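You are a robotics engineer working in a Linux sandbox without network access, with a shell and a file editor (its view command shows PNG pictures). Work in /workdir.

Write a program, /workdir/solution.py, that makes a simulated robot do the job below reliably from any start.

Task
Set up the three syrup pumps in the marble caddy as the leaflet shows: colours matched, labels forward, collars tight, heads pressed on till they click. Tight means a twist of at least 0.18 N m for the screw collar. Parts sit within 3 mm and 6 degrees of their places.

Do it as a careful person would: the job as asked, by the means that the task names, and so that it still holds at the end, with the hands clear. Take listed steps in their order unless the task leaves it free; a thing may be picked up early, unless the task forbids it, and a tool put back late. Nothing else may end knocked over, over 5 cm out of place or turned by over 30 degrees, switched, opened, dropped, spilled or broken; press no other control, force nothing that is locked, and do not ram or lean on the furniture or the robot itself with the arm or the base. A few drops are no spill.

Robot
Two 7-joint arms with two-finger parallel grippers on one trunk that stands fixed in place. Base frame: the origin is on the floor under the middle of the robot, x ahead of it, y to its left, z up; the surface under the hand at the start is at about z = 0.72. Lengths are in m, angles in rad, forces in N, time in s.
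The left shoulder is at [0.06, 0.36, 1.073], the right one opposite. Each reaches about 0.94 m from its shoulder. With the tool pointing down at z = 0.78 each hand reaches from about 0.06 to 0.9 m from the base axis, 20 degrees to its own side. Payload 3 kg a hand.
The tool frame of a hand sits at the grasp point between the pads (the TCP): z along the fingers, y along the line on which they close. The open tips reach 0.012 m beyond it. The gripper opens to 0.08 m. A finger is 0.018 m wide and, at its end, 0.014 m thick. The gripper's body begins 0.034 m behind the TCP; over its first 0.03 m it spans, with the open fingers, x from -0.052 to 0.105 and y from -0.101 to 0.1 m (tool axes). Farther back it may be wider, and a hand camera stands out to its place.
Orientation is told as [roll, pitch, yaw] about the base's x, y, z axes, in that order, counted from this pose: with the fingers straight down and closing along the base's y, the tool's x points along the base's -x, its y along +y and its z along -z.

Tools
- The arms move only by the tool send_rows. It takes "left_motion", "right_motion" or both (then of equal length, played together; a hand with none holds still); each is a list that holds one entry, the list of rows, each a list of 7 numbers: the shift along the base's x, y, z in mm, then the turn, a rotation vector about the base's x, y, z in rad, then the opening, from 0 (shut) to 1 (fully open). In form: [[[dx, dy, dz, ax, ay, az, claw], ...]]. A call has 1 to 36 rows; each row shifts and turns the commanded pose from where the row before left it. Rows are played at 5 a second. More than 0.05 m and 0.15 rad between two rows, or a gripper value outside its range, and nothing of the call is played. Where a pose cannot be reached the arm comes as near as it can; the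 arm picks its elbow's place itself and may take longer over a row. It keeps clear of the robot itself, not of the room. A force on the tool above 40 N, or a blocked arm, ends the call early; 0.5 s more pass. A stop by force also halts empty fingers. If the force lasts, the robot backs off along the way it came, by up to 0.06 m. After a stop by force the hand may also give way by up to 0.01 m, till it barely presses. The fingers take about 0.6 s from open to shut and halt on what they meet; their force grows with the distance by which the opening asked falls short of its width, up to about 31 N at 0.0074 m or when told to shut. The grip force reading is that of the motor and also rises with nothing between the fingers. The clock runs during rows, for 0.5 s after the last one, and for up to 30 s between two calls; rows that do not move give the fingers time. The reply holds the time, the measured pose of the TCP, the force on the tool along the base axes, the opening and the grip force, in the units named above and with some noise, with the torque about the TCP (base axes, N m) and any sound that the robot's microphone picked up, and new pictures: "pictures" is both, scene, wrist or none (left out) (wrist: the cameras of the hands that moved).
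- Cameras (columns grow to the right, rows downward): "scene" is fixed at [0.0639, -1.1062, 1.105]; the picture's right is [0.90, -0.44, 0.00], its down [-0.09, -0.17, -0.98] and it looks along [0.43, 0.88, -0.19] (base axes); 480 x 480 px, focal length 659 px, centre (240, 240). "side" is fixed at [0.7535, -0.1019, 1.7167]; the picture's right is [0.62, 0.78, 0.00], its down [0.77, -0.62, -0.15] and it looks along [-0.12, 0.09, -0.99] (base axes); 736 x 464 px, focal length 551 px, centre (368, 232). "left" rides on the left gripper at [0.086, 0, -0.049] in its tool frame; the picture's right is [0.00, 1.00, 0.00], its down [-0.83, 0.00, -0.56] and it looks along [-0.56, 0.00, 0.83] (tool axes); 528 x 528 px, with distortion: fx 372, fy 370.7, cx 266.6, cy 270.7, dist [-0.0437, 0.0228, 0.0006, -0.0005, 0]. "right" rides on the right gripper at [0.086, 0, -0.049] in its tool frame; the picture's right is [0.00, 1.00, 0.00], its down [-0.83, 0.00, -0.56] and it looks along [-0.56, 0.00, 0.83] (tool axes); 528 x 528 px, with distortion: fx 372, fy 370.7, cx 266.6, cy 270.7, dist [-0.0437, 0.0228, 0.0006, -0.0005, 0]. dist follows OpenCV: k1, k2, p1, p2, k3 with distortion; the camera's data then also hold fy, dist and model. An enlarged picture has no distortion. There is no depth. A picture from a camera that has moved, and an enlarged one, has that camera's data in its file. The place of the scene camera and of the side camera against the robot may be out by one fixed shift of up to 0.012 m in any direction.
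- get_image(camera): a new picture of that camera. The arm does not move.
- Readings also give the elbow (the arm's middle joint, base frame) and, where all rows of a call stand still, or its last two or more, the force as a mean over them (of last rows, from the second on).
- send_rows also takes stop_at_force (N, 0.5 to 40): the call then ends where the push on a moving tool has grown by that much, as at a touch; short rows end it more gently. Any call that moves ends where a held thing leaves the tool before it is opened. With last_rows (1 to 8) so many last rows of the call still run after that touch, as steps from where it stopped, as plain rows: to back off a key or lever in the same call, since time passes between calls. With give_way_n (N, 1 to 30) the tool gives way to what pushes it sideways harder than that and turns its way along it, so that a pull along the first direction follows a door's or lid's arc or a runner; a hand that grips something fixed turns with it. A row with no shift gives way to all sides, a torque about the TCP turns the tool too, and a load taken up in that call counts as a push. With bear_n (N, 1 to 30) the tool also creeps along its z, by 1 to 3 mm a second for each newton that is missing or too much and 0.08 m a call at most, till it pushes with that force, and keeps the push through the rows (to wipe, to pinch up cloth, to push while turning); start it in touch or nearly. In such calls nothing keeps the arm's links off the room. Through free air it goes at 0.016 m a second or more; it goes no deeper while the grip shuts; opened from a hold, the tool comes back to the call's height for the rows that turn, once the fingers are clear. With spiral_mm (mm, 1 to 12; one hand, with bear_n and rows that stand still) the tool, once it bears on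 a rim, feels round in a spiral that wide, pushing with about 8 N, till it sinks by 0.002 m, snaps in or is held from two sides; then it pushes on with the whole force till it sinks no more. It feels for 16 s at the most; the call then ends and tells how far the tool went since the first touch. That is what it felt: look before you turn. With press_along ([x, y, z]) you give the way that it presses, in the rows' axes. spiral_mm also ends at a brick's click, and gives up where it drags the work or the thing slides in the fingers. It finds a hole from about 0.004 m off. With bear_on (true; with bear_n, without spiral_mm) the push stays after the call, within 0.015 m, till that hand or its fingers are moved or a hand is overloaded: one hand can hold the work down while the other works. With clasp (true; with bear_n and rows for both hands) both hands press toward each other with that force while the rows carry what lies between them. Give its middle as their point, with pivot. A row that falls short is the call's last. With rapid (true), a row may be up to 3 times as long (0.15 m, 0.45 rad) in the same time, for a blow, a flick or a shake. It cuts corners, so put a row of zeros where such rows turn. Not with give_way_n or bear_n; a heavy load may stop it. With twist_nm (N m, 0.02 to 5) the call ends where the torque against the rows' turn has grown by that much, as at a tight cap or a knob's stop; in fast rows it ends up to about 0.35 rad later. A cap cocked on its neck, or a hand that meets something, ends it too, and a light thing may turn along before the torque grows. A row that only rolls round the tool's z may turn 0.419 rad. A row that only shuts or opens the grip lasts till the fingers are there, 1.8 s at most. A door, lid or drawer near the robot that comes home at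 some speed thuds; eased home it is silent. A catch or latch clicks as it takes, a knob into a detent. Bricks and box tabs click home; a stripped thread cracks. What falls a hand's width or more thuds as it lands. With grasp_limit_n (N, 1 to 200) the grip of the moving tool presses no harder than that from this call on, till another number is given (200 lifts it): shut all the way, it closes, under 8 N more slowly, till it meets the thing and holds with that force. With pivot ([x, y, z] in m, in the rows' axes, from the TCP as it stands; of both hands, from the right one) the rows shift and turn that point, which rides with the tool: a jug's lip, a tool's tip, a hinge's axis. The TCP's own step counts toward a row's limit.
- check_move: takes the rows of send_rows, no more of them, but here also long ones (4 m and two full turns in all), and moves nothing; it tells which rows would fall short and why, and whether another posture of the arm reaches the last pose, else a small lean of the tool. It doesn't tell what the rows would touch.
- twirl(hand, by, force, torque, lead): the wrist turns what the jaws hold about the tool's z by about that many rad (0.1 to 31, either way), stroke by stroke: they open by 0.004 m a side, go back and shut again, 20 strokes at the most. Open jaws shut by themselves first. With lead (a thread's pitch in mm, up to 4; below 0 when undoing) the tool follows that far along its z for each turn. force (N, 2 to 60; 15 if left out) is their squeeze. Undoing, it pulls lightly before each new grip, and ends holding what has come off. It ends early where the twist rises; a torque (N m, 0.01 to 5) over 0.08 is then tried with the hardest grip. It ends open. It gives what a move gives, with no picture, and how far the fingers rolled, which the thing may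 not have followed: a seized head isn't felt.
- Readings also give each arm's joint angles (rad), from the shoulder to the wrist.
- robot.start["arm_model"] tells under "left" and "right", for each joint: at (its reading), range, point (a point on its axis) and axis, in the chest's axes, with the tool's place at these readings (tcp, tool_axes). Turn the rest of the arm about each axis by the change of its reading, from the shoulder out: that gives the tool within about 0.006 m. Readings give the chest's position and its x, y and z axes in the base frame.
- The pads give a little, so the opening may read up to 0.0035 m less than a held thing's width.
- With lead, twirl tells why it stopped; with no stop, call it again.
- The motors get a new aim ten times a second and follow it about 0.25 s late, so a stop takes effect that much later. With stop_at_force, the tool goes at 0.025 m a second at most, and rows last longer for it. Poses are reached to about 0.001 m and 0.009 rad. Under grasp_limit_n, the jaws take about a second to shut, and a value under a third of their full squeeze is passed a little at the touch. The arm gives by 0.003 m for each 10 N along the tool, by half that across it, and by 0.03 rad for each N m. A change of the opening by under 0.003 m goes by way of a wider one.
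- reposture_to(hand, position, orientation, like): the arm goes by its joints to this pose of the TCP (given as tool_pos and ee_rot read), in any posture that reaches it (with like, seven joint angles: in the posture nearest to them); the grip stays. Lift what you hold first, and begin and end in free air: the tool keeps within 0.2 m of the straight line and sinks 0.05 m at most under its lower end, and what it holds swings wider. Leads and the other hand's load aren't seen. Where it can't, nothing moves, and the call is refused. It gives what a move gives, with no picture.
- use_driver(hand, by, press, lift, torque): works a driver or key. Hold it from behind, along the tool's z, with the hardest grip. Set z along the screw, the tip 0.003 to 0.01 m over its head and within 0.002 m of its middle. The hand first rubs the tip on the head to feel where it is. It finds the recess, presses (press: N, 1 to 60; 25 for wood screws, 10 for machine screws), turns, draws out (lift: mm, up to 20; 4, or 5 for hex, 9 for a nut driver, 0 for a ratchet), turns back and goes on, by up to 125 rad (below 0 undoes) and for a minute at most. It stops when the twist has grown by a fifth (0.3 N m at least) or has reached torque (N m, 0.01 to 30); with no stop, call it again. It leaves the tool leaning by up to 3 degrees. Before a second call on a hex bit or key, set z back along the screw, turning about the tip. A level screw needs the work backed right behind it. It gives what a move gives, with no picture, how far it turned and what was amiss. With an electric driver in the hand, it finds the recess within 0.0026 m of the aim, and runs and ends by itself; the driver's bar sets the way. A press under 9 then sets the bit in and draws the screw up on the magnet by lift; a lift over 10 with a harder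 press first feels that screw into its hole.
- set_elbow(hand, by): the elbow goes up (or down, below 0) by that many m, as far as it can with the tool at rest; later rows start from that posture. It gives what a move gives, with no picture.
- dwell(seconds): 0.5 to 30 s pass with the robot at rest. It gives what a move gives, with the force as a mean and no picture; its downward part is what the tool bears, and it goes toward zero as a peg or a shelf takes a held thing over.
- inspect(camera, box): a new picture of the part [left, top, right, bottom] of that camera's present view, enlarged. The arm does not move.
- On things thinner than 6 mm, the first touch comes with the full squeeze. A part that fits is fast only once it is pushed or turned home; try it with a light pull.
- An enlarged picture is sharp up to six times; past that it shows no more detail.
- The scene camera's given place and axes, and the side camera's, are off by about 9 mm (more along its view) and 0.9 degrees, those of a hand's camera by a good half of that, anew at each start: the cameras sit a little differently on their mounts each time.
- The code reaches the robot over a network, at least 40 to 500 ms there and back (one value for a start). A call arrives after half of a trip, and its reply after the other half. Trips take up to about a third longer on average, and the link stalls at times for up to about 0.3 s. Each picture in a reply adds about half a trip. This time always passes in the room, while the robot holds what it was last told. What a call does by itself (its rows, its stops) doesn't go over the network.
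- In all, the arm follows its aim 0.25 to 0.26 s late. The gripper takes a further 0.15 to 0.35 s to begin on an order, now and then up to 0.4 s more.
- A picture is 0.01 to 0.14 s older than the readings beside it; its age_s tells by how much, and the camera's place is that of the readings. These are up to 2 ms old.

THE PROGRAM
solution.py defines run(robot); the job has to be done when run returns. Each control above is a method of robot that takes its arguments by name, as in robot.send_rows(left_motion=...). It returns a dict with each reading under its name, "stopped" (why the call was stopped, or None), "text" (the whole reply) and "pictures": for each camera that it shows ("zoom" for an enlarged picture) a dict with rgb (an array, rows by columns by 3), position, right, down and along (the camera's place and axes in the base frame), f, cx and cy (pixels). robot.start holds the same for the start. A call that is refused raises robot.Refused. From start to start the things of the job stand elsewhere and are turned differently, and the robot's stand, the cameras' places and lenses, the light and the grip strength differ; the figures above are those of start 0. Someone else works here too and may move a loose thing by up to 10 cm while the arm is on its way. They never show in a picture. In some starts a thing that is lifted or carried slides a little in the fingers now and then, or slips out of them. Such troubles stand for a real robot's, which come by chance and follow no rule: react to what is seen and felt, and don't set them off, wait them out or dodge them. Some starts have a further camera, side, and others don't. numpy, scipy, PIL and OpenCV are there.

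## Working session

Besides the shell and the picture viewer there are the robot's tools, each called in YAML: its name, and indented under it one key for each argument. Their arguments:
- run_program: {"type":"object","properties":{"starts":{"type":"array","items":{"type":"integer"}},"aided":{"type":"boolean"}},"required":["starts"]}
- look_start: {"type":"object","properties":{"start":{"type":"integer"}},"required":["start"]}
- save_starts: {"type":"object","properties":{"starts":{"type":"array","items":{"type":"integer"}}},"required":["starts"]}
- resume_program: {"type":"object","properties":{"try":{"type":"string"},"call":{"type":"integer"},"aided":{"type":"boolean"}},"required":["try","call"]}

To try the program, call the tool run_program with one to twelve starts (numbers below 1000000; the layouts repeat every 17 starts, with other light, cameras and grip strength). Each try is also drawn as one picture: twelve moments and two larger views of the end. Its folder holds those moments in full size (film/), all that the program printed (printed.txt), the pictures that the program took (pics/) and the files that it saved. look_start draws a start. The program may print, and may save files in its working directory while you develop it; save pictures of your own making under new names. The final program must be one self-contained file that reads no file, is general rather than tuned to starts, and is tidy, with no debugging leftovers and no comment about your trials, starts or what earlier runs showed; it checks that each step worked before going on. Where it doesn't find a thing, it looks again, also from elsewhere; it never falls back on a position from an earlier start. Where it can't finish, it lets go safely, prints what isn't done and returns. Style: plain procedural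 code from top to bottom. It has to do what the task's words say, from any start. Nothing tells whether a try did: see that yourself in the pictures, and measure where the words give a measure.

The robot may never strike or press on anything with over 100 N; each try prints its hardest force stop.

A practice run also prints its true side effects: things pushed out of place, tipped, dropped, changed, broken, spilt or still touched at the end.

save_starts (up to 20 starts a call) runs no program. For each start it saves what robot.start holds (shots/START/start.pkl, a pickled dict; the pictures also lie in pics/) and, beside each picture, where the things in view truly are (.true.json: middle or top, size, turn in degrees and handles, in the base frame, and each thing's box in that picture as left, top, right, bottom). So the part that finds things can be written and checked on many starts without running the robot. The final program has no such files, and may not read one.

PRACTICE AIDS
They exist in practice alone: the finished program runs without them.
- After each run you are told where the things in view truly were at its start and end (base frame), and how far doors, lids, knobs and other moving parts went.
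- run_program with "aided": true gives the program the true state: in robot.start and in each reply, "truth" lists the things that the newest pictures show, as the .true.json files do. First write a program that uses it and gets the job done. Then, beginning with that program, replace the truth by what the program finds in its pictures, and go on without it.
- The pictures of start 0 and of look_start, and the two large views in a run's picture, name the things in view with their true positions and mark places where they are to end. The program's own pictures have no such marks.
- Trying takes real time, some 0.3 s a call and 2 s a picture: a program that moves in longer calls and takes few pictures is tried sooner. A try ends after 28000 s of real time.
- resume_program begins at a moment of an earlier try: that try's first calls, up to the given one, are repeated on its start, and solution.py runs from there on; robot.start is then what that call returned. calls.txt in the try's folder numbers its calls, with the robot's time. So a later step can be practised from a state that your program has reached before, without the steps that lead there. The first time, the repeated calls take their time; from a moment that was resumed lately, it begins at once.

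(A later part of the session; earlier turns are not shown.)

```bash
cd /workdir && cat src/d_plan.py
```

```text
STEPS = ("bottle", "ring", "pump", "collar", "head")
FLAVOURS = ("chocolate", "caramel", "vanilla")
# The width and height of each grip, and the ledge that the fingertips stay above; "spout" is a head taken lengthwise.
GRIPS = {"bottle": (0.025, 0.118, 0.100), "ring": (0.038, 0.0, 0.0), "pump": (0.014, 0.129, 0.114),
         "collar": (0.035, 0.018, 0.0), "head": (0.026, 0.021, 0.0), "spout": (0.051, 0.021, 0.0)}
HEIGHT = {"caddy": 0.034, "bottle": 0.128, "ring": 0.009, "pump": 0.146, "collar": 0.019, "head": 0.024}
# The heights of a part's foot over the table: where it enters its place, where it comes to rest, and when done.
ENTRY = {"bottle": 0.034, "ring": 0.138, "pump": 0.138, "collar": 0.172, "head": 0.172}
REST = {"bottle": 0.010, "ring": 0.110, "pump": 0.026, "collar": 0.1303, "head": 0.163}
DONE = dict(REST, collar=0.1238, head=0.158)
SUPPORT = {"ring": "bottle", "pump": "bottle", "collar": "pump", "head": "collar"}
AWKWARD = 2.5
FACING = ("bottle", "head")
JAW_ROOM = 0.016
MAP_CORNER, MAP_CELL, MAP_SHAPE = (0.0, -0.9), 0.002, (700, 900)
MARGINS = ((0.0015, np.inf), (0.005, 4.0), (0.010, 1.5), (0.018, 0.5))
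YAWS = np.radians(np.arange(0, 360, 5))
PITCHES = np.arange(-6, 7) / 10


def box_points(xs, ys, zs):
    """Points on the sides of a box in the tool's frame and on its end toward the fingertips."""
    points = patch(*(np.linspace(low, high, math.ceil((high - low) / step) + 1)
                     for (low, high), step in zip((xs, ys, zs), (0.0065, 0.0065, 0.02))))
    return points[np.isin(points[:, 0], xs) | np.isin(points[:, 1], ys) | (points[:, 2] == zs[1])]


HAND_BODY = np.vstack([box_points((-0.023, 0.023), (-0.102, 0.102), (-0.054, -0.034)),
                       box_points((-0.032, 0.032), (-0.102, 0.102), (-0.1, -0.054)),
                       box_points((-0.053, -0.03), (-0.02, 0.02), (-0.09, -0.041)),
                       box_points((0.03, 0.07), (-0.008, 0.008), (-0.1, -0.066)),
                       box_points((0.07, 0.111), (-0.016, 0.016), (-0.08, -0.038))]
                      + [circle(z, 45)[::3, :3] / 1000 for z in (-100, -125, -150)])
FINGER = np.vstack([box_points((-0.0095, 0.0095), (0, 0.015), (-0.008, 0.012)),
                    box_points((-0.011, 0.011), (0, 0.026), (-0.034, -0.012))])
BOWL = np.vstack([circle(-50 * math.cos(angle), 50 * math.sin(angle))[::4, :3] for angle in np.arange(0.1, 1.6, 0.24)]) / 50


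def cells(points):
    return tuple(np.clip((points[..., i] - MAP_CORNER[i]) / MAP_CELL + 0.5, 0, MAP_SHAPE[i] - 1).astype(np.int32) for i in (0, 1))


def height_map(things, clutter=True):
    top = np.zeros(MAP_SHAPE, np.float32)
    if clutter:
        np.maximum.at(top, cells(S["clutter"]), S["clutter"][:, 2])
        top = cv2.dilate(top, np.ones((3, 3), np.uint8))
    for thing in things:
        for points in solids(thing):
            outline = cv2.convexHull(np.column_stack(cells(points)[::-1]))
            top = np.maximum(top, cv2.fillConvexPoly(np.zeros_like(top), outline, float(points[:, 2].max())))
    return top


def widened(top, by):
    return cv2.dilate(top, cv2.getStructuringElement(cv2.MORPH_ELLIPSE, (2 * round(by / MAP_CELL) + 1,) * 2))


def obstacles(things):
    top = height_map(things)
    return [widened(top, margin + 0.002) + margin for margin, _ in MARGINS]


def others(*left_out):
    return [thing for thing in S["things"] if not any(thing is other for other in left_out + (S["held"],))]


def wrist_centres(hand, positions, axes):
    end = positions - WRIST_LENGTH * axes[:, :, 2]
    out = end - shoulder(hand)
    out -= axes[:, :, 2] * (out * axes[:, :, 2]).sum(1)[:, None]
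    return end, end - 0.088 * out / np.linalg.norm(out, axis=1)[:, None]


def carried(points, positions, axes):
    return np.float32(positions)[:, None] + np.float32(points) @ np.float32(axes).transpose(0, 2, 1)


def arm_points(hand, positions, axes, opening):
    """Points on the fingers, and on the hand, the wrist and the forearm, for each pose."""
    end, wrist = wrist_centres(hand, positions, axes)
    length = np.linalg.norm(wrist - shoulder(hand), axis=1)[:, None]
    span = (wrist - shoulder(hand)) / length
    rise, toward = UP - span * span[:, 2:], np.minimum((UPPER_ARM ** 2 - FOREARM ** 2 + length ** 2) / (2 * length), UPPER_ARM)
    elbow = shoulder(hand) + span * toward + rise / np.linalg.norm(rise, axis=1)[:, None] * np.sqrt(UPPER_ARM ** 2 - toward ** 2)
    inward = -SIDE[hand] * np.cross(end - wrist, axes[:, :, 2]) / 0.088
    balls = ([(end, 0.048), ((end + wrist) / 2, 0.05)] + [(wrist + shift * inward, 0.054) for shift in (-0.01, 0.035, 0.08)]
             + [(wrist + share * (elbow - wrist) + shift * inward, radius)
                for share, shift, radius in ((0.12, 0.09, 0.042), (0.25, 0.085, 0.04), (0.4, 0.06, 0.045), (0.55, 0.01, 0.06))])
    fingers = np.vstack([(FINGER + [0, opening / 2, 0]) * [1, side, 1] for side in (-1, 1)])
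    body = [carried(HAND_BODY, positions, axes)] + [np.float32(middle)[:, None] + np.float32(radius * BOWL) for middle, radius in balls]
    return carried(fingers, positions, axes), np.concatenate(body, axis=1)


def reach_costs(hand, positions, axes, yaws, up_to):
    """How awkward each pose is for the arm's reach and the wrist's range, also when raised to a height."""
    end, wrist = wrist_centres(hand, positions, axes)
    raised = wrist_centres(hand, np.c_[positions[:, :2], np.maximum(positions[:, 2], up_to)], axes)[1]
    stretch = np.maximum(*(np.linalg.norm(point - shoulder(hand), axis=1) for point in (wrist, raised)))
    twist = abs(wrap(yaws - bearing(hand, end) + SIDE[hand] * np.pi / 4))
    costs = (np.maximum(stretch - 0.66, 0) / 0.035) ** 2 + (np.maximum(twist - 2, 0) / 0.6) ** 2 + 0.03 * twist
    costs += (np.maximum(-SIDE[hand] * end[:, 1] - 0.1, 0) / 0.08) ** 2
    return np.where((stretch > 0.706) | (stretch < 0.28) | (twist > 2.65), np.inf, costs)


def pose_costs(hand, positions, pitches, yaws, opening, maps, up_to=0.0):
    """How awkward each pose is for the arm and by its nearness to things; infinite where it can't be."""
    axes = Rotation.from_euler("xyz", np.c_[0 * yaws, pitches, yaws]).as_matrix() @ TOOL_DOWN
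    costs = reach_costs(hand, positions, axes, yaws, up_to)
    live = np.isfinite(costs)
    fingers, body = arm_points(hand, positions[live], axes[live], opening)
    points = np.concatenate([fingers, body], axis=1)
    rows, columns = cells(points)
    poses, spots = np.nonzero(points[..., 2] < maps[-1][rows, columns])
    nearness = np.zeros(len(points))
    for top, (_, penalty) in zip(maps[::-1], MARGINS[::-1]):
        nearness[poses[points[poses, spots, 2] < top[rows[poses, spots], columns[poses, spots]]]] = penalty
    nearness[body[..., 2].min(1, initial=9) < S["table"] + 0.008] = np.inf
    costs[live] += nearness
    return costs


def grip_height(grip, pitch):
    _, height, ledge = GRIPS[grip]
    return np.maximum(height, ledge + 0.012 * np.cos(pitch) + 0.009 * abs(np.sin(pitch)) + 0.0015)


def grip_spot(thing, grip):
    return thing["p"] - thing["R"][:, 1] * (0.0125 if grip == "spout" else 0)


def grips(thing):
    return ("head", "spout") if thing["kind"] == "head" else (thing["kind"],)


def name(thing):
    pocket = thing["pocket"]
    colour = thing["colour"] if pocket is None else S["colours"][pocket]
    return "a " + thing["kind"] if colour is None else "the %s %s" % (FLAVOURS[colour], thing["kind"])


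def loose(*kinds):
    return [thing for thing in S["things"] if thing["kind"] in kinds and thing["pocket"] is None]


def placed(kind, pocket):
    return next((thing for thing in S["things"] if thing["kind"] == kind and thing["pocket"] == pocket), None)


def empty_pockets(kind):
    return [pocket for pocket in range(3) if not placed(kind, pocket)]


def outside(pocket):
    return [thing for thing in others() if thing["pocket"] != pocket]


def support(kind, pocket):
    return placed(SUPPORT[kind], pocket) if kind in SUPPORT else S["caddy"]


def pocket_middle(pocket):
    return S["caddy"]["p"] + S["caddy"]["R"][:, 0] * POCKETS[pocket] / 1000


def over(kind, pocket, height):
    """The point on the axis of a part's place at a height over the table."""
    below = support(kind, pocket)
    middle = pocket_middle(pocket) if below is None or below is S["caddy"] else below["p"]
    return np.r_[middle[:2], S["table"] + height]


def finished_stacks(kinds):
    return [{"kind": kind, "p": over(kind, pocket, DONE[kind]), "R": S["caddy"]["R"], "pocket": pocket}
            for kind in kinds for pocket in range(3)]


def site_costs(grip, foot, things, turn=0.0):
    """The costs of holding an upright part at a place, by hand, pitch and yaw."""
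    pitches, yaws = (grid.ravel() for grid in np.meshgrid(PITCHES, YAWS + turn, indexing="ij"))
    positions, maps = foot + UP * grip_height(grip, pitches)[:, None], obstacles(things)
    costs = [pose_costs(hand, positions, pitches, yaws, GRIPS[grip][0] + JAW_ROOM, maps, S["table"] + 0.3)
             + (pitches / 0.45) ** 2 for hand in HANDS]
    return np.reshape(costs, (2, len(PITCHES), len(YAWS)))


def spout_costs(thing, grip):
    """Keeps the fingers off a head's spout, or square on its tip."""
    along = abs(np.cos(YAWS - heading(thing["R"])))
    return {"head": np.where(along > 0.66, np.inf, 0), "spout": np.where(along < 0.97, np.inf, 1)}.get(grip, 0 * along)


def pick_costs(thing, grip, things):
    return site_costs(grip, grip_spot(thing, grip), [other for other in things if other is not thing]) + spout_costs(thing, grip)


def easiest_pick(thing, things):
    cost = np.inf
    for grip in grips(thing):
        if cost > 1:
            cost = min(cost, pick_costs(thing, grip, things).min())
    return cost


def seat_costs(thing, pocket):
    """The costs of fitting a part, by hand, pitch and the yaw at which it is taken, and the turn on the way."""
    kind = thing["kind"]
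    turn = heading(S["caddy"]["R"]) - heading(thing["R"]) if kind in FACING else 0.0
    around = [other for other in outside(pocket) if other is not thing]
    return site_costs(kind, over(kind, pocket, REST[kind] if kind == "collar" else DONE[kind]), around, turn) + (PITCHES[:, None] / 0.3) ** 2


def direct_plan(thing, pocket, picks, seats):
    """The best way to take a part and fit it in one go."""
    facing = thing["kind"] in FACING
    total = picks + (seats if facing else seats.min(2, keepdims=True))
    h, i, j = np.unravel_index(total.argmin(), total.shape)
    return {"cost": total[h, i, j], "hand": HANDS[h], "pitch": PITCHES[i], "grip": thing["kind"], "pick_yaw": YAWS[j],
            "place_yaw": None if facing else YAWS[seats[h, i].argmin()], "pocket": pocket}


def free_spots(thing):
    """A few open spots on the table, among the things of the job, that both hands reach well; each with its cost."""
    top = height_map(others(thing) + finished_stacks(STEPS))
    low, tall = (cv2.distanceTransform((top < S["table"] + height).astype(np.uint8), cv2.DIST_L2, 5) * MAP_CELL
                 for height in (0.004, 0.045))
    (x_low, y_low), (x_high, y_high) = S["extent"]
    spots = patch(np.arange(min(x_low, 0.41), x_high, 0.01), np.arange(y_low + 0.03, y_high - 0.03, 0.01), [S["table"]])
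    far = np.maximum(*(np.linalg.norm((spots - shoulder(hand))[:, :2], axis=1) for hand in HANDS))
    costs = (50 * np.maximum(0.075 - low[cells(spots)], 0) + 15 * np.maximum(0.15 - tall[cells(spots)], 0)
             + 15 * np.maximum(far - 0.7, 0) + 0.5 * np.linalg.norm(spots - thing["p"], axis=1))
    if thing["kind"] == "bottle":
        costs += 12 * np.maximum(0.13 - low[cells(spots)], 0) + 4 * (spots[:, 0] - spots[0, 0])
    costs[low[cells(spots)] < 0.045] = np.inf
    chosen = []
    for _ in range(3):
        chosen.append((spots[costs.argmin()], costs.min()))
        costs[np.linalg.norm(spots - chosen[-1][0], axis=1) < 0.09] = np.inf
    return chosen


def aside_plan(thing, seats):
    """The best way to set a part down on a free spot, turned so that it can go on to its place from there."""
    kind, plans = thing["kind"], []
    picks = {grip: pick_costs(thing, grip, others()) for grip in grips(thing)}
    for spot, spot_cost in free_spots(thing):
        there = {grip: site_costs(grip, spot, others(thing)) for grip in picks}
        for grip, steps in itertools.product(picks, range(0, len(YAWS), 2)):
            first = picks[grip] + np.roll(there[grip], -steps, axis=2)
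            second = (np.roll(there[kind], -steps, axis=2) + spout_costs(thing, kind) + seats if kind in FACING
                      else there[kind].min(2) + seats.min(2))
            h, i, j = np.unravel_index(first.argmin(), first.shape)
            plans.append({"cost": first.min() + min(second.min(), 20) + spot_cost + 0.05 * abs(wrap(YAWS[steps])), "hand": HANDS[h],
                          "pitch": PITCHES[i], "grip": grip, "pick_yaw": YAWS[j], "place_yaw": YAWS[j] + YAWS[steps], "spot": spot})
    return min(plans, key=lambda plan: plan["cost"])


def blocker(thing):
    """The loose thing that is most in the way of taking this one."""
    near = [other for other in loose("bottle", "ring", "collar", "head") if other is not thing and other["moves"] < 2
            and np.linalg.norm(other["p"] - thing["p"]) < (0.3 if other["kind"] == "bottle" else 0.07)
            and easiest_pick(other, others()) < np.inf]
    return min(near, default=None,
               key=lambda other: min(easiest_pick(thing, others(other)), 30) + np.linalg.norm(other["p"] - thing["p"]))


def next_to_clear():
    """A loose thing that has to be set aside now, because the growing stacks would put a part out of reach."""
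    fixed = [thing for thing in S["things"] if thing["pocket"] is not None] + loose("caddy", "pump")
    for thing in loose("ring", "collar", "head"):
        step = STEPS.index(thing["kind"])
        later = easiest_pick(thing, loose("caddy", *STEPS[step:]) + finished_stacks(STEPS[:step + 1]))
        if later > AWKWARD and thing["moves"] < 2:
            fair = max(AWKWARD, easiest_pick(thing, fixed) + 1)
            if later > fair:
                now = easiest_pick(thing, others())
                chosen = (blocker(thing) if now > fair else None) or (thing if now < later else None)
                if chosen:
                    return chosen
    return None


def next_transfer(kind):
    """The part of this kind that goes next, and how: first to the place that is hardest to get at."""
    parts, pockets = loose(kind), empty_pockets(kind)
    picks = [pick_costs(part, kind, others()) for part in parts]
    seats = {(i, pocket): seat_costs(part, pocket) for i, part in enumerate(parts) for pocket in pockets
             if part["colour"] in (None, S["colours"][pocket])}
    plans = {(i, pocket): direct_plan(parts[i], pocket, picks[i], costs) for (i, pocket), costs in seats.items()}
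    pairings = [list(enumerate(order)) for order in itertools.permutations(pockets) if all(pair in plans for pair in enumerate(order))]
    pairs = min(pairings, key=lambda pairing: sum(min(plans[pair]["cost"], 20) for pair in pairing))
    i, pocket = max(pairs, key=lambda pair: min(seats[pair].min(), 20) - min(picks[pair[0]].min(), 30))
    part, plan = parts[i], plans[i, pocket]
    if plan["cost"] > AWKWARD and kind != "pump" and part["moves"] < 3:
        aside = aside_plan(part, seats[i, pocket])
        plan = aside if aside["cost"] + 1 < plan["cost"] else plan
    if plan["cost"] == np.inf and blocker(part):
        part = blocker(part)
        plan = aside_plan(part, seat_costs(part, 1))
    return part, plan


def best_stroke(collar):
    """The hand, its pitch and the widest span of yaws through which it can screw this collar."""
    costs = site_costs("collar", over("collar", collar["pocket"], DONE["collar"]), outside(collar["pocket"]))
    options = []
    for (h, hand), (i, pitch), limit in itertools.product(enumerate(HANDS), enumerate(PITCHES), (AWKWARD, 7)):
        yaws = unwind(hand, collar["p"], YAWS)
        for free, group in itertools.groupby(np.argsort(yaws), lambda j: costs[h, i, j] < limit):
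            span = yaws[list(group)]
            if free and len(span) > 3:
                middle, half = span.mean(), min(np.ptp(span) / 2 - 0.03, 1.15)
                merit = 2 * half - 3 * abs(pitch) - limit / 4 + 0.6 * (hand == S["hand"])
                options.append((merit, hand, pitch, middle + half, middle - half))
    if not options:
        raise Trouble("there is no room to turn " + name(collar))
    return max(options)[1:]


def clear_height(hand, position, angles):
    """The lowest height at which the hand and its load can go over to a pose."""
    start, start_angles = tool(hand)
    load = (np.vstack(solids(S["held"])) - start) @ matrix(start_angles) @ TOOL_DOWN if S["held"] else np.zeros((1, 3))
    floor = S["table"] + (0.035 if S["held"] else HEIGHT["bottle"] + 0.015)
    top = np.maximum(widened(height_map(others()), 0.02) + 0.018, floor)
    z = max(start[2], position[2])
    while z < S["table"] + 0.45:
        points, turns = route(np.r_[start[:2], z], start_angles, np.r_[position[:2], z], angles)
        axes = turns.as_matrix() @ TOOL_DOWN
        swept = np.concatenate(arm_points(hand, points, axes, 0.08 * max(S["claw"][hand], 0.5)) + (carried(load, points, axes),), axis=1)
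        short = (top[cells(swept)] - swept[..., 2]).max()
        if short <= 0:
            break
        z += min(short + 0.001, 0.03)
    return z


def travel(hand, position, angles, **options):
    """Goes up, over and, feeling its way, down to a pose; the other hand makes way first."""
    if S["hand"] not in (hand, None):
        park()
    S["hand"] = hand
    position, angles = np.array(position, float), np.array(angles, float)
    z = clear_height(hand, position, angles)
    if z > tool(hand)[0][2] + 0.002:
        rise(hand, z - tool(hand)[0][2], rest=0)
    if z > position[2] + 0.002:
        move(hand, np.r_[position[:2], z], angles, rest=1)
        options["stop_at_force"] = 5
    reply = move(hand, position, angles, **options)
    note("  travel", hand, position, angles, "z %.3f" % z, "miss", (tool(hand)[0] - position) * 1000, tool(hand)[1] - angles, reply[hand + "_joint angles"])
    return reply


def park():
    hand, (x, y, z) = S["hand"], PARK
    if hand:
        travel(hand, [x, y * SIDE[hand], z], [0, 0, 0], rest=0)
        S["hand"] = None
```

```bash
cd /workdir && cat src/e_stock.py
```

```text
AREA = (0.28, 1.0, -0.55, 0.5)
RACK_FLOOR = 0.008
FOUND = {"caddy": 0.75, "bottle": 0.6, "pump": 0.65, "collar": 0.92, "ring": 0.68, "head": 0.62}
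PRESENT = 0.45


def survey():
    views = []
    for hand in HANDS:
        S["claw"][hand] = 1.0
        for (x, y, z, pitch, yaw), shift in itertools.product(STATIONS, (-0.015, 0.015)):
            angles = np.array([0, pitch, -SIDE[hand] * yaw])
            position = np.array([x, y * SIDE[hand], z]) + matrix(angles)[:, 1] * shift
            go = move if S["hand"] == hand else travel
            views.append(make_view(hand, go(hand, position, angles, rest=3, pictures="wrist")))
    return views


def clear_views(thing, views):
    """The views without what stands between the camera and this thing."""
    def hides(other, view):
        if other["kind"] == "caddy" or (other["pocket"] is not None and other["pocket"] == thing["pocket"]):
            return thing["kind"] == "bottle" and other["kind"] != "caddy"
        nearer = np.linalg.norm((other["p"] - view["p"])[:2]) < np.linalg.norm((thing["p"] - view["p"])[:2])
        return nearer or thing["kind"] == "caddy"
    return [masked(view, [other for other in others(thing) if hides(other, view)]) for view in views]


def refit(thing, views, reach, lift=0.0):
    """Fits an upright thing anew, within about this reach sideways and this lift; gives its pose and score."""
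    turn = {"caddy": 6, "bottle": 20, "head": 35}.get(thing["kind"], 0) * reach
    return fit(MODELS[thing["kind"]], thing["p"], spin(heading(thing["R"])), clear_views(thing, views), [reach, reach, lift, 0, 0, turn])


def confirm(thing, views, reach):
    """Brings a thing's pose up to date from close views."""
    position, axes, score = refit(thing, views, reach)
    last = match(MODELS[thing["kind"]], position, axes, clear_views(thing, views[-1:]))
    note("  confirm", name(thing), "%.2f %.2f" % (score, last), position, "shift", (position - thing["p"]) * 1000, "%.1f" % np.degrees(wrap(heading(axes) - heading(thing["R"]))), keep=(thing["kind"], position, axes, views[-1]))
    if min(score, last) < PRESENT:
        raise Trouble(name(thing) + " isn't where it was")
    thing.update(p=position, R=axes)


def find(kind, number, views):
    """Adds the likeliest things of a kind that stand where nothing known does."""
    def vacant(position):
        return height_map(S["things"], clutter=False)[cells(position)] == 0

    z, fits = S["table"] + (RACK_FLOOR if kind == "pump" else 0), []
    for position, axes, _ in candidates(kind, views, z, AREA, 3 if kind == "caddy" else 10):
        if vacant(position):
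            thing = {"kind": kind, "p": position, "R": axes, "pocket": None, "colour": None, "moves": 0}
            position, axes, score = refit(thing, views, 0.003, 0.001)
            fits.append((score, dict(thing, p=np.r_[position[:2], z], R=axes)))
    note("  find", kind, np.array(sorted((score for score, _ in fits), reverse=True)))
    for score, thing in sorted(fits, key=lambda pair: -pair[0]):
        if score > FOUND[kind] and len(loose(kind)) < number and vacant(thing["p"]):
            S["things"].append(thing)
    if len(loose(kind)) < number:
        raise Trouble("a %s is not to be seen" % kind)


def middle_of(values, otherwise):
    values = values[np.isfinite(values)]
    return np.median(values) if len(values) else otherwise


def shade(inside, around):
    """How light and warm a colour is against its surroundings, and how far its hue is from yellow toward red."""
    if np.isnan(inside).all():
        raise Trouble("a colour is not to be seen")
    red, green, blue = inside.T
    return (middle_of(red - blue, 0) + 2 * middle_of(red - around[:, 0], 0),
            math.atan2(middle_of(red - green, 0), middle_of(green - blue, 0)))


def ring_shade(ring, views):
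    views = clear_views(ring, views)
    return shade(*(tints(circle(z, radius)[:, :3], UP, ring["p"], ring["R"], views) for z, radius in ((9, 16.5), (0, 30))))


def sort_colours(shades, colours):
    """Shares out the colours: chocolate is the darkest, and of the others vanilla is the yellower."""
    left, result = list(range(len(shades))), [1] * len(shades)
    note("  shades", np.array(shades).ravel())
    for colour, measure in ((0, 0), (2, 1)):
        if colour in colours:
            chosen = min(left, key=lambda i: shades[i][measure])
            result[chosen] = colour
            left.remove(chosen)
    return result


def pocket_colours(views):
    caddy = S["caddy"]
    views, strip = clear_views(caddy, views), np.linspace(-18, 18, 7)
    return sort_colours([shade(*(tints(patch(x + strip, [y], [34]), UP, caddy["p"], caddy["R"], views) for y in (-33, 33)))
                         for x in POCKETS], range(3))


def view_from(point, outward):
    """Takes a picture of a point from above and from the given side."""
    position = np.r_[(point + 0.05 * outward)[:2], S["table"] + 0.22]
    pitches, yaws = (grid.ravel() for grid in np.meshgrid(PITCHES, YAWS))
    axes = Rotation.from_euler("xyz", np.c_[0 * yaws, pitches, yaws]).as_matrix() @ TOOL_DOWN
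    sight = position + axes @ CAMERA_PLACE - point
    sight /= np.linalg.norm(sight, axis=1)[:, None]
    awkward = (pitches / 0.4) ** 2 - 12 * sight @ outward + 30 * (1 + (sight * (axes @ CAMERA_AXIS)).sum(1))
    maps = obstacles(others())
    costs = np.array([pose_costs(hand, position + 0 * sight, pitches, yaws, 0.08, maps) + awkward + (hand != S["hand"]) for hand in HANDS])
    h, best = np.unravel_index(costs.argmin(), costs.shape)
    if costs.min() == np.inf:
        return []
    hand = HANDS[h]
    return [make_view(hand, travel(hand, position, [0, pitches[best], unwind(hand, position, yaws[best])], rest=3, pictures="wrist"))]


def label_tints(bottle, face, views):
    """The colours of a face where a label has its lower white, its upper white and its coloured band."""
    return [tints(patch(np.linspace(-15, 15, 7), [-23.2], heights), [0, -1, 0], bottle["p"], bottle["R"] @ spin(face * np.pi / 2), views)
            for heights in ([44, 47, 53], [64, 65, 66], [71, 72, 73])]


def label_signs(bottle, views):
    """For each face, from the front on, the step in blue from white to band; nan where it isn't seen."""
    faces = [label_tints(bottle, face, views) for face in range(4)]
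    return np.array([middle_of((white - band - 0.4 * np.maximum(low - white, 0))[:, 2], np.nan) for low, white, band in faces])


def read_label(bottle, views):
    """Makes the face with the label the bottle's front, looking at doubtful faces from close by; gives the band's shade."""
    views = clear_views(bottle, views)
    signs = np.nan_to_num(label_signs(bottle, views), nan=0.1)
    for face in np.argsort(-signs):
        note("  label", signs)
        second, best = np.sort(signs)[-2:]
        if best > 0.27 and best - second > 0.2:
            break
        outward = -(bottle["R"] @ spin(face * np.pi / 2))[:, 1]
        close = clear_views(bottle, view_from(bottle["p"] + UP * 0.065 + outward * 0.023, outward))
        new_signs = label_signs(bottle, close)
        signs, views = np.where(np.isfinite(new_signs), new_signs, signs), views + close
    bottle["R"] = bottle["R"] @ spin(signs.argmax() * np.pi / 2)
    low, _, band = label_tints(bottle, 0, views)
    red, green, blue = (band - low).T
    return middle_of(red, -0.35), math.atan2(middle_of(red - green, 0.1), middle_of(green - blue, 0.3))


def check_stacks(stacked, old_caddy, views):
    """Takes the parts already fitted along with the caddy, and forgets those that are no longer on their stack."""
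    turn = S["caddy"]["R"] @ old_caddy["R"].T
    shifted = np.linalg.norm(S["caddy"]["p"] - old_caddy["p"]) + 0.1 * abs(heading(turn)) > 0.003
    for thing in stacked:
        if shifted:
            thing.update(p=S["caddy"]["p"] + turn @ (thing["p"] - old_caddy["p"]), R=turn @ thing["R"])
    S["things"] += stacked
    for pocket in range(3):
        for thing in filter(None, [placed(kind, pocket) for kind in STEPS[::-1]]):
            score = refit(thing, views, 0.002, 0.002)[2]
            note("  stack", name(thing), "%.2f" % score)
            if score > PRESENT:
                break
            S["things"] = others(thing)


def find_parts(views):
    stacked, old_caddy = [thing for thing in S["things"] if thing["pocket"] is not None], S["caddy"]
    S["things"] = []
    find("caddy", 1, views[::2])
    S["caddy"] = S["things"][0]
    if S["extent"] is None:
        S["table"] = refit(S["caddy"], views, 0.001, 0.002)[0][2]
        S["caddy"]["p"][2] = S["table"]
        S["colours"] = pocket_colours(views)
    check_stacks(stacked, old_caddy or S["caddy"], views[::2])
    for kind in ("bottle", "pump", "collar", "ring", "head"):
        if empty_pockets(kind):
            find(kind, len(empty_pockets(kind)), views[::2])


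def take_stock():
    """Looks the table over from many sides and finds the caddy, every part and whatever else stands about."""
    views = survey()
    if S["extent"] is None:
        calibrate(views)
    known = {"things": S["things"], "caddy": S["caddy"]}
    try:
        find_parts(views)
    except Trouble:
        S.update(known)
        raise
    points, top = raised_points(views, S["table"]), height_map(S["things"], clutter=False)
    fringe = np.where(widened(top, 0.03)[cells(points)] > 0, S["table"] + 0.025, 0)
    S["clutter"] = points[points[:, 2] > np.maximum(widened(top, 0.016)[cells(points)] + 0.012, fringe)]
    if S["extent"] is None:
        places = np.array([thing["p"][:2] for thing in S["things"]])
        S["extent"] = places.min(0), places.max(0)
    for kind, measure in (("ring", ring_shade), ("bottle", read_label)):
        shades = [measure(thing, views) for thing in loose(kind)]
        for thing, colour in zip(loose(kind), sort_colours(shades, [S["colours"][pocket] for pocket in empty_pockets(kind)])):
            thing["colour"] = colour
    note("stock", "table %.4f" % S["table"], S["colours"], *("\n   %s %s %.0f" % (name(thing), thing["p"] * 1000, np.degrees(heading(thing["R"]))) for thing in S["things"]))
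```

```bash
cd /workdir && cat src/f_job.py src/debug.py build.py
```

```text
FULL_GRIP = 200
PITCH_OF_THREAD = 0.003
TWIST = 0.25
NUDGES = ((0, 0), (0, 0), (1, 0), (-1, 0), (0, 1), (0, -1), (2, 0), (-2, 0))


def shut_on(hand, thing, grip, force=FULL_GRIP):
    width = set_jaws(hand, 0, grasp_limit_n=force)
    note("  shut", width, S["reply"][hand + "_grasp_force"])
    if not -0.0045 < width - GRIPS[grip][0] < 0.003:
        set_jaws(hand, GRIPS[grip][0] + JAW_ROOM)
        raise Trouble("the fingers didn't close on " + name(thing))


def note_hold(hand, position, axes):
    """Keeps how the held part sits: its foot from the grasp point, the pitch at which it is upright, and its turn."""
    point, angles = tool(hand)
    local = matrix(angles).T @ axes
    pitch = -math.atan2(local[0, 2], local[2, 2])
    S["hold"].update(offset=matrix(angles).T @ (position - point), pitch=pitch, turn=heading(matrix([0, pitch, 0]) @ local))


def carry(hand):
    """Brings the held part's pose up to date from the hand's."""
    (point, angles), hold = tool(hand), S["hold"]
    S["held"].update(p=point + matrix(angles) @ hold["offset"], R=matrix(angles) @ matrix([0, -hold["pitch"], 0]) @ spin(hold["turn"]))
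    return S["held"]["p"]


def holding(hand, foot, yaw):
    """The hand's pose that has the held part upright with its foot at a point."""
    angles = np.array([0, S["hold"]["pitch"], unwind(hand, foot, yaw)])
    return foot - matrix(angles) @ S["hold"]["offset"], angles


def check_hold(hand, view):
    """Makes sure that the part is still in the fingers, and sees how it sits there now."""
    thing, (point, angles) = S["held"], tool(hand)
    carry(hand)
    model = LIFTED_PUMP if thing["kind"] == "pump" else MODELS[thing["kind"]]
    turn = 0.02 if thing["kind"] in FACING else 0
    firm, slid = (fit(model, thing["p"], thing["R"], [view], spread, point, spin(angles[2]))
                  for spread in ([0.0005, 0.0005, 0, 0, 0.003, turn / 2], [0.003, 0.0005, 0.005, 0, 0.12, 4 * turn]))
    note("  hold", "%.2f %.2f" % (firm[2], slid[2]), *(np.r_[(f[0] - thing["p"]) @ spin(angles[2]) * 1000, np.degrees(Rotation.from_matrix(f[1] @ thing["R"].T).as_rotvec() @ spin(angles[2]))[1:]] for f in (firm, slid)), view["width"], keep=(thing["kind"], firm[0], firm[1], view))
    position, axes, score = slid if slid[2] > 1.15 * firm[2] + 0.02 else firm
    if view["width"] < GRIPS[S["hold"]["grip"]][0] - 0.006 or score < 0.3:
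        raise Trouble(name(thing) + " has slipped")
    note_hold(hand, position, axes)
    carry(hand)


def take(thing, plan):
    """Looks at a part from close by and takes it; False if it stands so differently that the plan no longer fits."""
    hand, grip, kind = plan["hand"], plan["grip"], thing["kind"]
    angles = np.array([0, plan["pitch"], unwind(hand, thing["p"], plan["pick_yaw"])])
    height, was, was_heading = grip_height(grip, plan["pitch"]), thing["p"], heading(thing["R"])
    S["claw"][hand] = (GRIPS[grip][0] + JAW_ROOM) / 0.08
    views = [make_view(hand, travel(hand, grip_spot(thing, grip) + UP * (height + 0.085), angles, rest=3, pictures="wrist"))]
    confirm(thing, views, 0.004)
    if np.linalg.norm(thing["p"] - was) > 0.004 or abs(wrap(heading(thing["R"]) - was_heading)) > 0.06:
        return False
    above = UP * (HEIGHT[kind] + 0.017 + 0.009 * abs(angles[1]))
    views.append(make_view(hand, move(hand, grip_spot(thing, grip) + above, angles, rest=3, stop_at_force=4, pictures="wrist")))
    confirm(thing, views, 0.0015)
    point = grip_spot(thing, grip) + UP * height
    met = lower(hand, point - UP * (0.003 if kind == "ring" else 0), angles, 3, 0.008)
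    note("  down", met, (tool(hand)[0] - point) * 1000)
    if met and tool(hand)[0][2] > point[2] + 0.003:
        raise Trouble("the fingers met something beside " + name(thing))
    if met:
        point[2] = tool(hand)[0][2] + 0.0007
    settle(hand, point, angles, 0.0008)
    shut_on(hand, thing, grip, 10 if grip == "spout" else FULL_GRIP)
    point, angles = tool(hand)
    across = matrix(angles)[:, 1]
    centred = thing["p"] - across * (across @ (grip_spot(thing, grip) + UP * height - point))
    S.update(held=thing, hold={"grip": grip, "origin": (thing["p"], angles[2])})
    note_hold(hand, centred, thing["R"])
    S["hold"]["offset"][1] = (thing["p"] - grip_spot(thing, grip)) @ across
    rise(hand, 0.11 if kind == "pump" else 0.02, rest=1, stop_at_force=10)
    carry(hand)
    return True


def let_go(hand):
    """Opens the fingers, draws them off upward and gives a view of the part that is left."""
    thing = S["held"]
    if thing:
        carry(hand)
        thing["R"] = spin(heading(thing["R"]))
    set_jaws(hand, S["reply"][hand + "_gripper_width"] + JAW_ROOM)
    S["held"] = None
    return [make_view(hand, rise(hand, 0.055, rest=3, stop_at_force=6, pictures="wrist"))]


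def set_down(hand, foot, yaw):
    thing = S["held"]
    gap = 0.105 if thing["kind"] == "pump" else 0.02
    check_hold(hand, make_view(hand, travel(hand, *holding(hand, foot + UP * gap, yaw), rest=3, pictures="wrist")))
    lower(hand, *holding(hand, foot - UP * 0.006, yaw), 3.5, 0.008)
    note("  set down", (carry(hand) - foot) * 1000)
    views = let_go(hand)
    thing["p"][2] = foot[2]
    confirm(thing, views, 0.004)


def aim(hand, pocket, yaw, height, views, go=move):
    """Holds the part over its place and measures both in one picture; gives the yaw at which it faces forward."""
    thing = S["held"]
    kind = thing["kind"]
    yaw = heading(S["caddy"]["R"]) - S["hold"]["turn"] if kind in FACING else yaw
    position, angles = holding(hand, over(kind, pocket, height), yaw)
    options = {"stop_at_force": 5} if go is move else {}
    view = make_view(hand, go(hand, position, angles, rest=3, pictures="wrist", **options))
    check_hold(hand, view)
    views.append(masked(view, [thing]))
    confirm(support(kind, pocket), views[-2:], 0.002)
    yaw = heading(S["caddy"]["R"]) - S["hold"]["turn"] if kind in FACING else yaw
    return yaw


def insert(hand, pocket, yaw):
    """Lowers the held part into its place, looking again and feeling round where it meets an edge."""
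    thing, views = S["held"], []
    kind = thing["kind"]
    yaw = aim(hand, pocket, yaw, ENTRY[kind] + 0.04, views, travel)
    height = ENTRY[kind]
    for nudge in NUDGES:
        yaw = aim(hand, pocket, yaw, height + 0.008, views)
        shift = spin(yaw)[:, :2] @ nudge / 1000
        settle(hand, *holding(hand, over(kind, pocket, height + 0.003) + shift, yaw), 0.0007)
        met = lower(hand, *holding(hand, over(kind, pocket, height - 0.005) + shift, yaw), 3, 0.002)
        if not met:
            met = lower(hand, *holding(hand, over(kind, pocket, REST[kind] - 0.002) + shift, yaw), 3.5, 0.007 if kind == "pump" else 0.004)
        for _ in range(3):
            height = carry(hand)[2] - S["table"]
            note("  insert", nudge, met, "left %.1f" % ((height - REST[kind]) * 1000), (carry(hand) - over(kind, pocket, 0))[:2] * 1000, S["reply"][hand + "_force"], S["reply"][hand + "_ft_torque"])
            if height < REST[kind] + 0.0025:
                return
            if kind not in ("collar", "head") or height > REST[kind] + 0.016:
                break
            send(hand, [[0] * 6] * 3, bear_n=8, spiral_mm=3, press_along=[0, 0, -1])
            note("  spiral", S["reply"]["stopped"])
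        height = carry(hand)[2] - S["table"]
    raise Trouble(name(thing) + " doesn't go into its place")


def press(hand):
    """Presses the held head down until it clicks."""
    for force in (17, 23, 30):
        if S["heard"]:
            break
        send(hand, [[0] * 6] * 8, bear_n=force, press_along=[0, 0, -1])
        note("  press", force, S["heard"], "left %.1f" % ((carry(hand)[2] - S["table"] - DONE["head"]) * 1000), S["reply"][hand + "_force"])
    send(hand, [[0] * 6] * 4, bear_n=2, press_along=[0, 0, -1])
    note("  eased", "left %.1f" % ((carry(hand)[2] - S["table"] - DONE["head"]) * 1000), S["reply"][hand + "_force"])
    return ("snap" in S["heard"] or "click" in S["heard"]) and carry(hand)[2] < S["table"] + DONE["head"] + 0.003


def swivel(hand, angle, step, lead=0.0, **options):
    """Turns the hand about the upright through its grasp point, rising by the lead for each turn."""
    count = math.ceil(abs(angle) / step)
    return send(hand, [[0, 0, 1000 * lead * angle / (2 * np.pi) / count, 0, 0, angle / count]] * count, **options)


def reach_round(hand, thing, angles):
    """Brings the open fingers down round a fitted part."""
    kind = thing["kind"]
    S["claw"][hand] = (GRIPS[kind][0] + JAW_ROOM) / 0.08
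    point = thing["p"] + UP * grip_height(kind, angles[1])
    confirm(thing, [make_view(hand, travel(hand, point + UP * 0.06, angles, rest=3, pictures="wrist"))], 0.002)
    point = thing["p"] + UP * grip_height(kind, angles[1])
    if lower(hand, point, angles, 4, 0.015):
        raise Trouble("the fingers met something beside " + name(thing))
    settle(hand, point, angles, 0.0008)


def tighten(collar):
    """Screws a collar down stroke by stroke, till a slow stroke with a fresh grip meets the twist asked."""
    hand, pitch, first, last = best_stroke(collar)
    note(" tighten", hand, pitch, first, last)
    reach_round(hand, collar, np.array([0, pitch, first]))
    turned, tight = 0.0, 0
    while tight < 2:
        if turned > 24:
            raise Trouble(name(collar) + " doesn't get tight")
        shut_on(hand, collar, "collar")
        yaw = tool(hand)[1][2]
        if tight:
            stop = swivel(hand, max(last - yaw, -0.8), 0.03, twist_nm=TWIST)["stopped"]
        else:
            stop = swivel(hand, last - yaw, 0.12, PITCH_OF_THREAD, twist_nm=TWIST)["stopped"]
        point, angles = tool(hand)
        turned += yaw - angles[2]
        note("  stroke %.2f" % turned, stop, (point - collar["p"]) * 1000, S["reply"][hand + "_force"], S["reply"][hand + "_ft_torque"])
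        if stop and "torque" not in stop:
            raise Trouble("the hand met something while turning " + name(collar))
        tight = tight + 1 if stop else 0
        collar["p"] = np.r_[(collar["p"] + point)[:2] / 2, max(collar["p"][2] - PITCH_OF_THREAD * (yaw - angles[2]) / (2 * np.pi),
                                                                S["table"] + DONE["collar"])]
        if tight < 2:
            set_jaws(hand, GRIPS["collar"][0] + 0.012)
            swivel(hand, first - angles[2], 0.14)
            settle(hand, collar["p"] + UP * grip_height("collar", pitch), np.array([0, pitch, first]), 0.0008)
    views = let_go(hand)
    position, _, score = refit(collar, views, 0.001, 0.003)
    note("  tight", "%.2f" % score, (position - collar["p"]) * 1000, "left %.1f" % ((position[2] - S["table"] - DONE["collar"]) * 1000))
    if score < PRESENT or position[2] > S["table"] + DONE["collar"] + 0.003:
        raise Trouble(name(collar) + " has stuck before its seat")
    collar["p"][2] = S["table"] + DONE["collar"]
    confirm(collar, views, 0.0015)
    collar["done"] = True


def fit_part(hand, pocket, yaw):
    thing = S["held"]
    kind = thing["kind"]
    S["heard"] = ""
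    insert(hand, pocket, yaw)
    clicked = kind == "head" and press(hand)
    thing.update(pocket=pocket, done=clicked or kind not in ("collar", "head"))
    views = let_go(hand)
    thing["p"][2] = S["table"] + (DONE if thing["done"] else REST)[kind]
    confirm(thing, views, 0.002)
    note("  placed", (thing["p"] - over(kind, pocket, 0))[:2] * 1000, "%.1f" % np.degrees(wrap(heading(thing["R"]) - heading(S["caddy"]["R"]))), thing["done"])


def transfer(thing, plan):
    note("transfer", name(thing), thing["p"], {key: np.round(value, 2).tolist() if isinstance(value, (float, np.ndarray)) else value for key, value in plan.items()})
    if plan["cost"] == np.inf:
        raise Trouble("there is no room to take " + name(thing))
    if take(thing, plan):
        if "spot" in plan:
            thing["moves"] += 1
            set_down(plan["hand"], plan["spot"], plan["place_yaw"])
        else:
            fit_part(plan["hand"], plan["pocket"], plan["place_yaw"])


def do_job():
    take_stock()
    for _ in range(15):
        thing = next_to_clear()
        if not thing:
            break
        transfer(thing, aside_plan(thing, seat_costs(thing, 1)))
    for kind in STEPS:
        for _ in range(20):
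            for thing in S["things"]:
                if thing["kind"] == kind == "collar" and thing["pocket"] is not None and not thing["done"]:
                    tighten(thing)
            if not loose(kind):
                break
            transfer(*next_transfer(kind))


def recover():
    """Puts back what is held, and lifts the hand clear."""
    hand, thing = S["hand"], S["held"]
    if not hand:
        return
    if thing and look(hand)["width"] > GRIPS[S["hold"]["grip"]][0] - 0.006:
        carry(hand)
        set_down(hand, *S["hold"]["origin"])
    S["held"] = None
    if S["claw"][hand] == 0:
        set_jaws(hand, S["reply"][hand + "_gripper_width"] + JAW_ROOM)
    rise(hand, max(S["table"] + 0.25 - tool(hand)[0][2], 0.01))


def run(robot):
    S.update(robot=robot, reply=robot.start, heard="", claw=dict.fromkeys(HANDS, 1.0), hand="left", held=None, hold=None,
             mount=dict.fromkeys(HANDS, np.zeros(6)), table=0.72, things=[], caddy=None, colours=None,
             clutter=np.zeros((0, 3)), extent=None)
    for _ in range(4):
        try:
            do_job()
            break
        except Trouble as trouble:
            print(trouble)
            note("TROUBLE", trouble)
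            recover()
    park()


import pickle, time, traceback
np.set_printoptions(precision=3, suppress=True, linewidth=250)
OUT, KEPT, T0, CALLS = open("out.txt", "w"), [], time.time(), [0]


def note(*items, keep=None):
    if keep:
        kind, position, axes, view = keep
        KEPT.append((kind, position, axes, {k: v for k, v in view.items() if k not in ("log", "field")}))
        items += ("#%d" % (len(KEPT) - 1),)
    print("%4.0f %4d" % (S["reply"]["t"], CALLS[0]), *items, file=OUT, flush=True)


plain_call, plain_run = call, run


def call(name, **arguments):
    CALLS[0] += 1
    reply = plain_call(name, **arguments)
    if reply.get("heard") or (reply["stopped"] and "changed by as much" not in reply["stopped"] and "torque grew" not in reply["stopped"]):
        note("    reply:", reply["stopped"], reply.get("heard"))
    return reply


def run(robot):
    try:
        plain_run(robot)
    except Exception:
        traceback.print_exc(file=OUT)
    note("END real %.0f s" % (time.time() - T0), sum(bool(t.get("done")) for t in S["things"]), "done")
    pickle.dump(KEPT, open("kept.pkl", "wb"))
import glob, re, sys
text = "".join(open(f).read() for f in sorted(glob.glob('/workdir/src/[a-z]_*.py')))
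if 'final' in sys.argv:
    text = "".join(line for line in text.splitlines(True) if not line.strip().startswith('note('))
else:
    text += open('/workdir/src/debug.py').read()
open('/workdir/solution.py', 'w').write(text)
print(len(text.splitlines()), 'lines')
```

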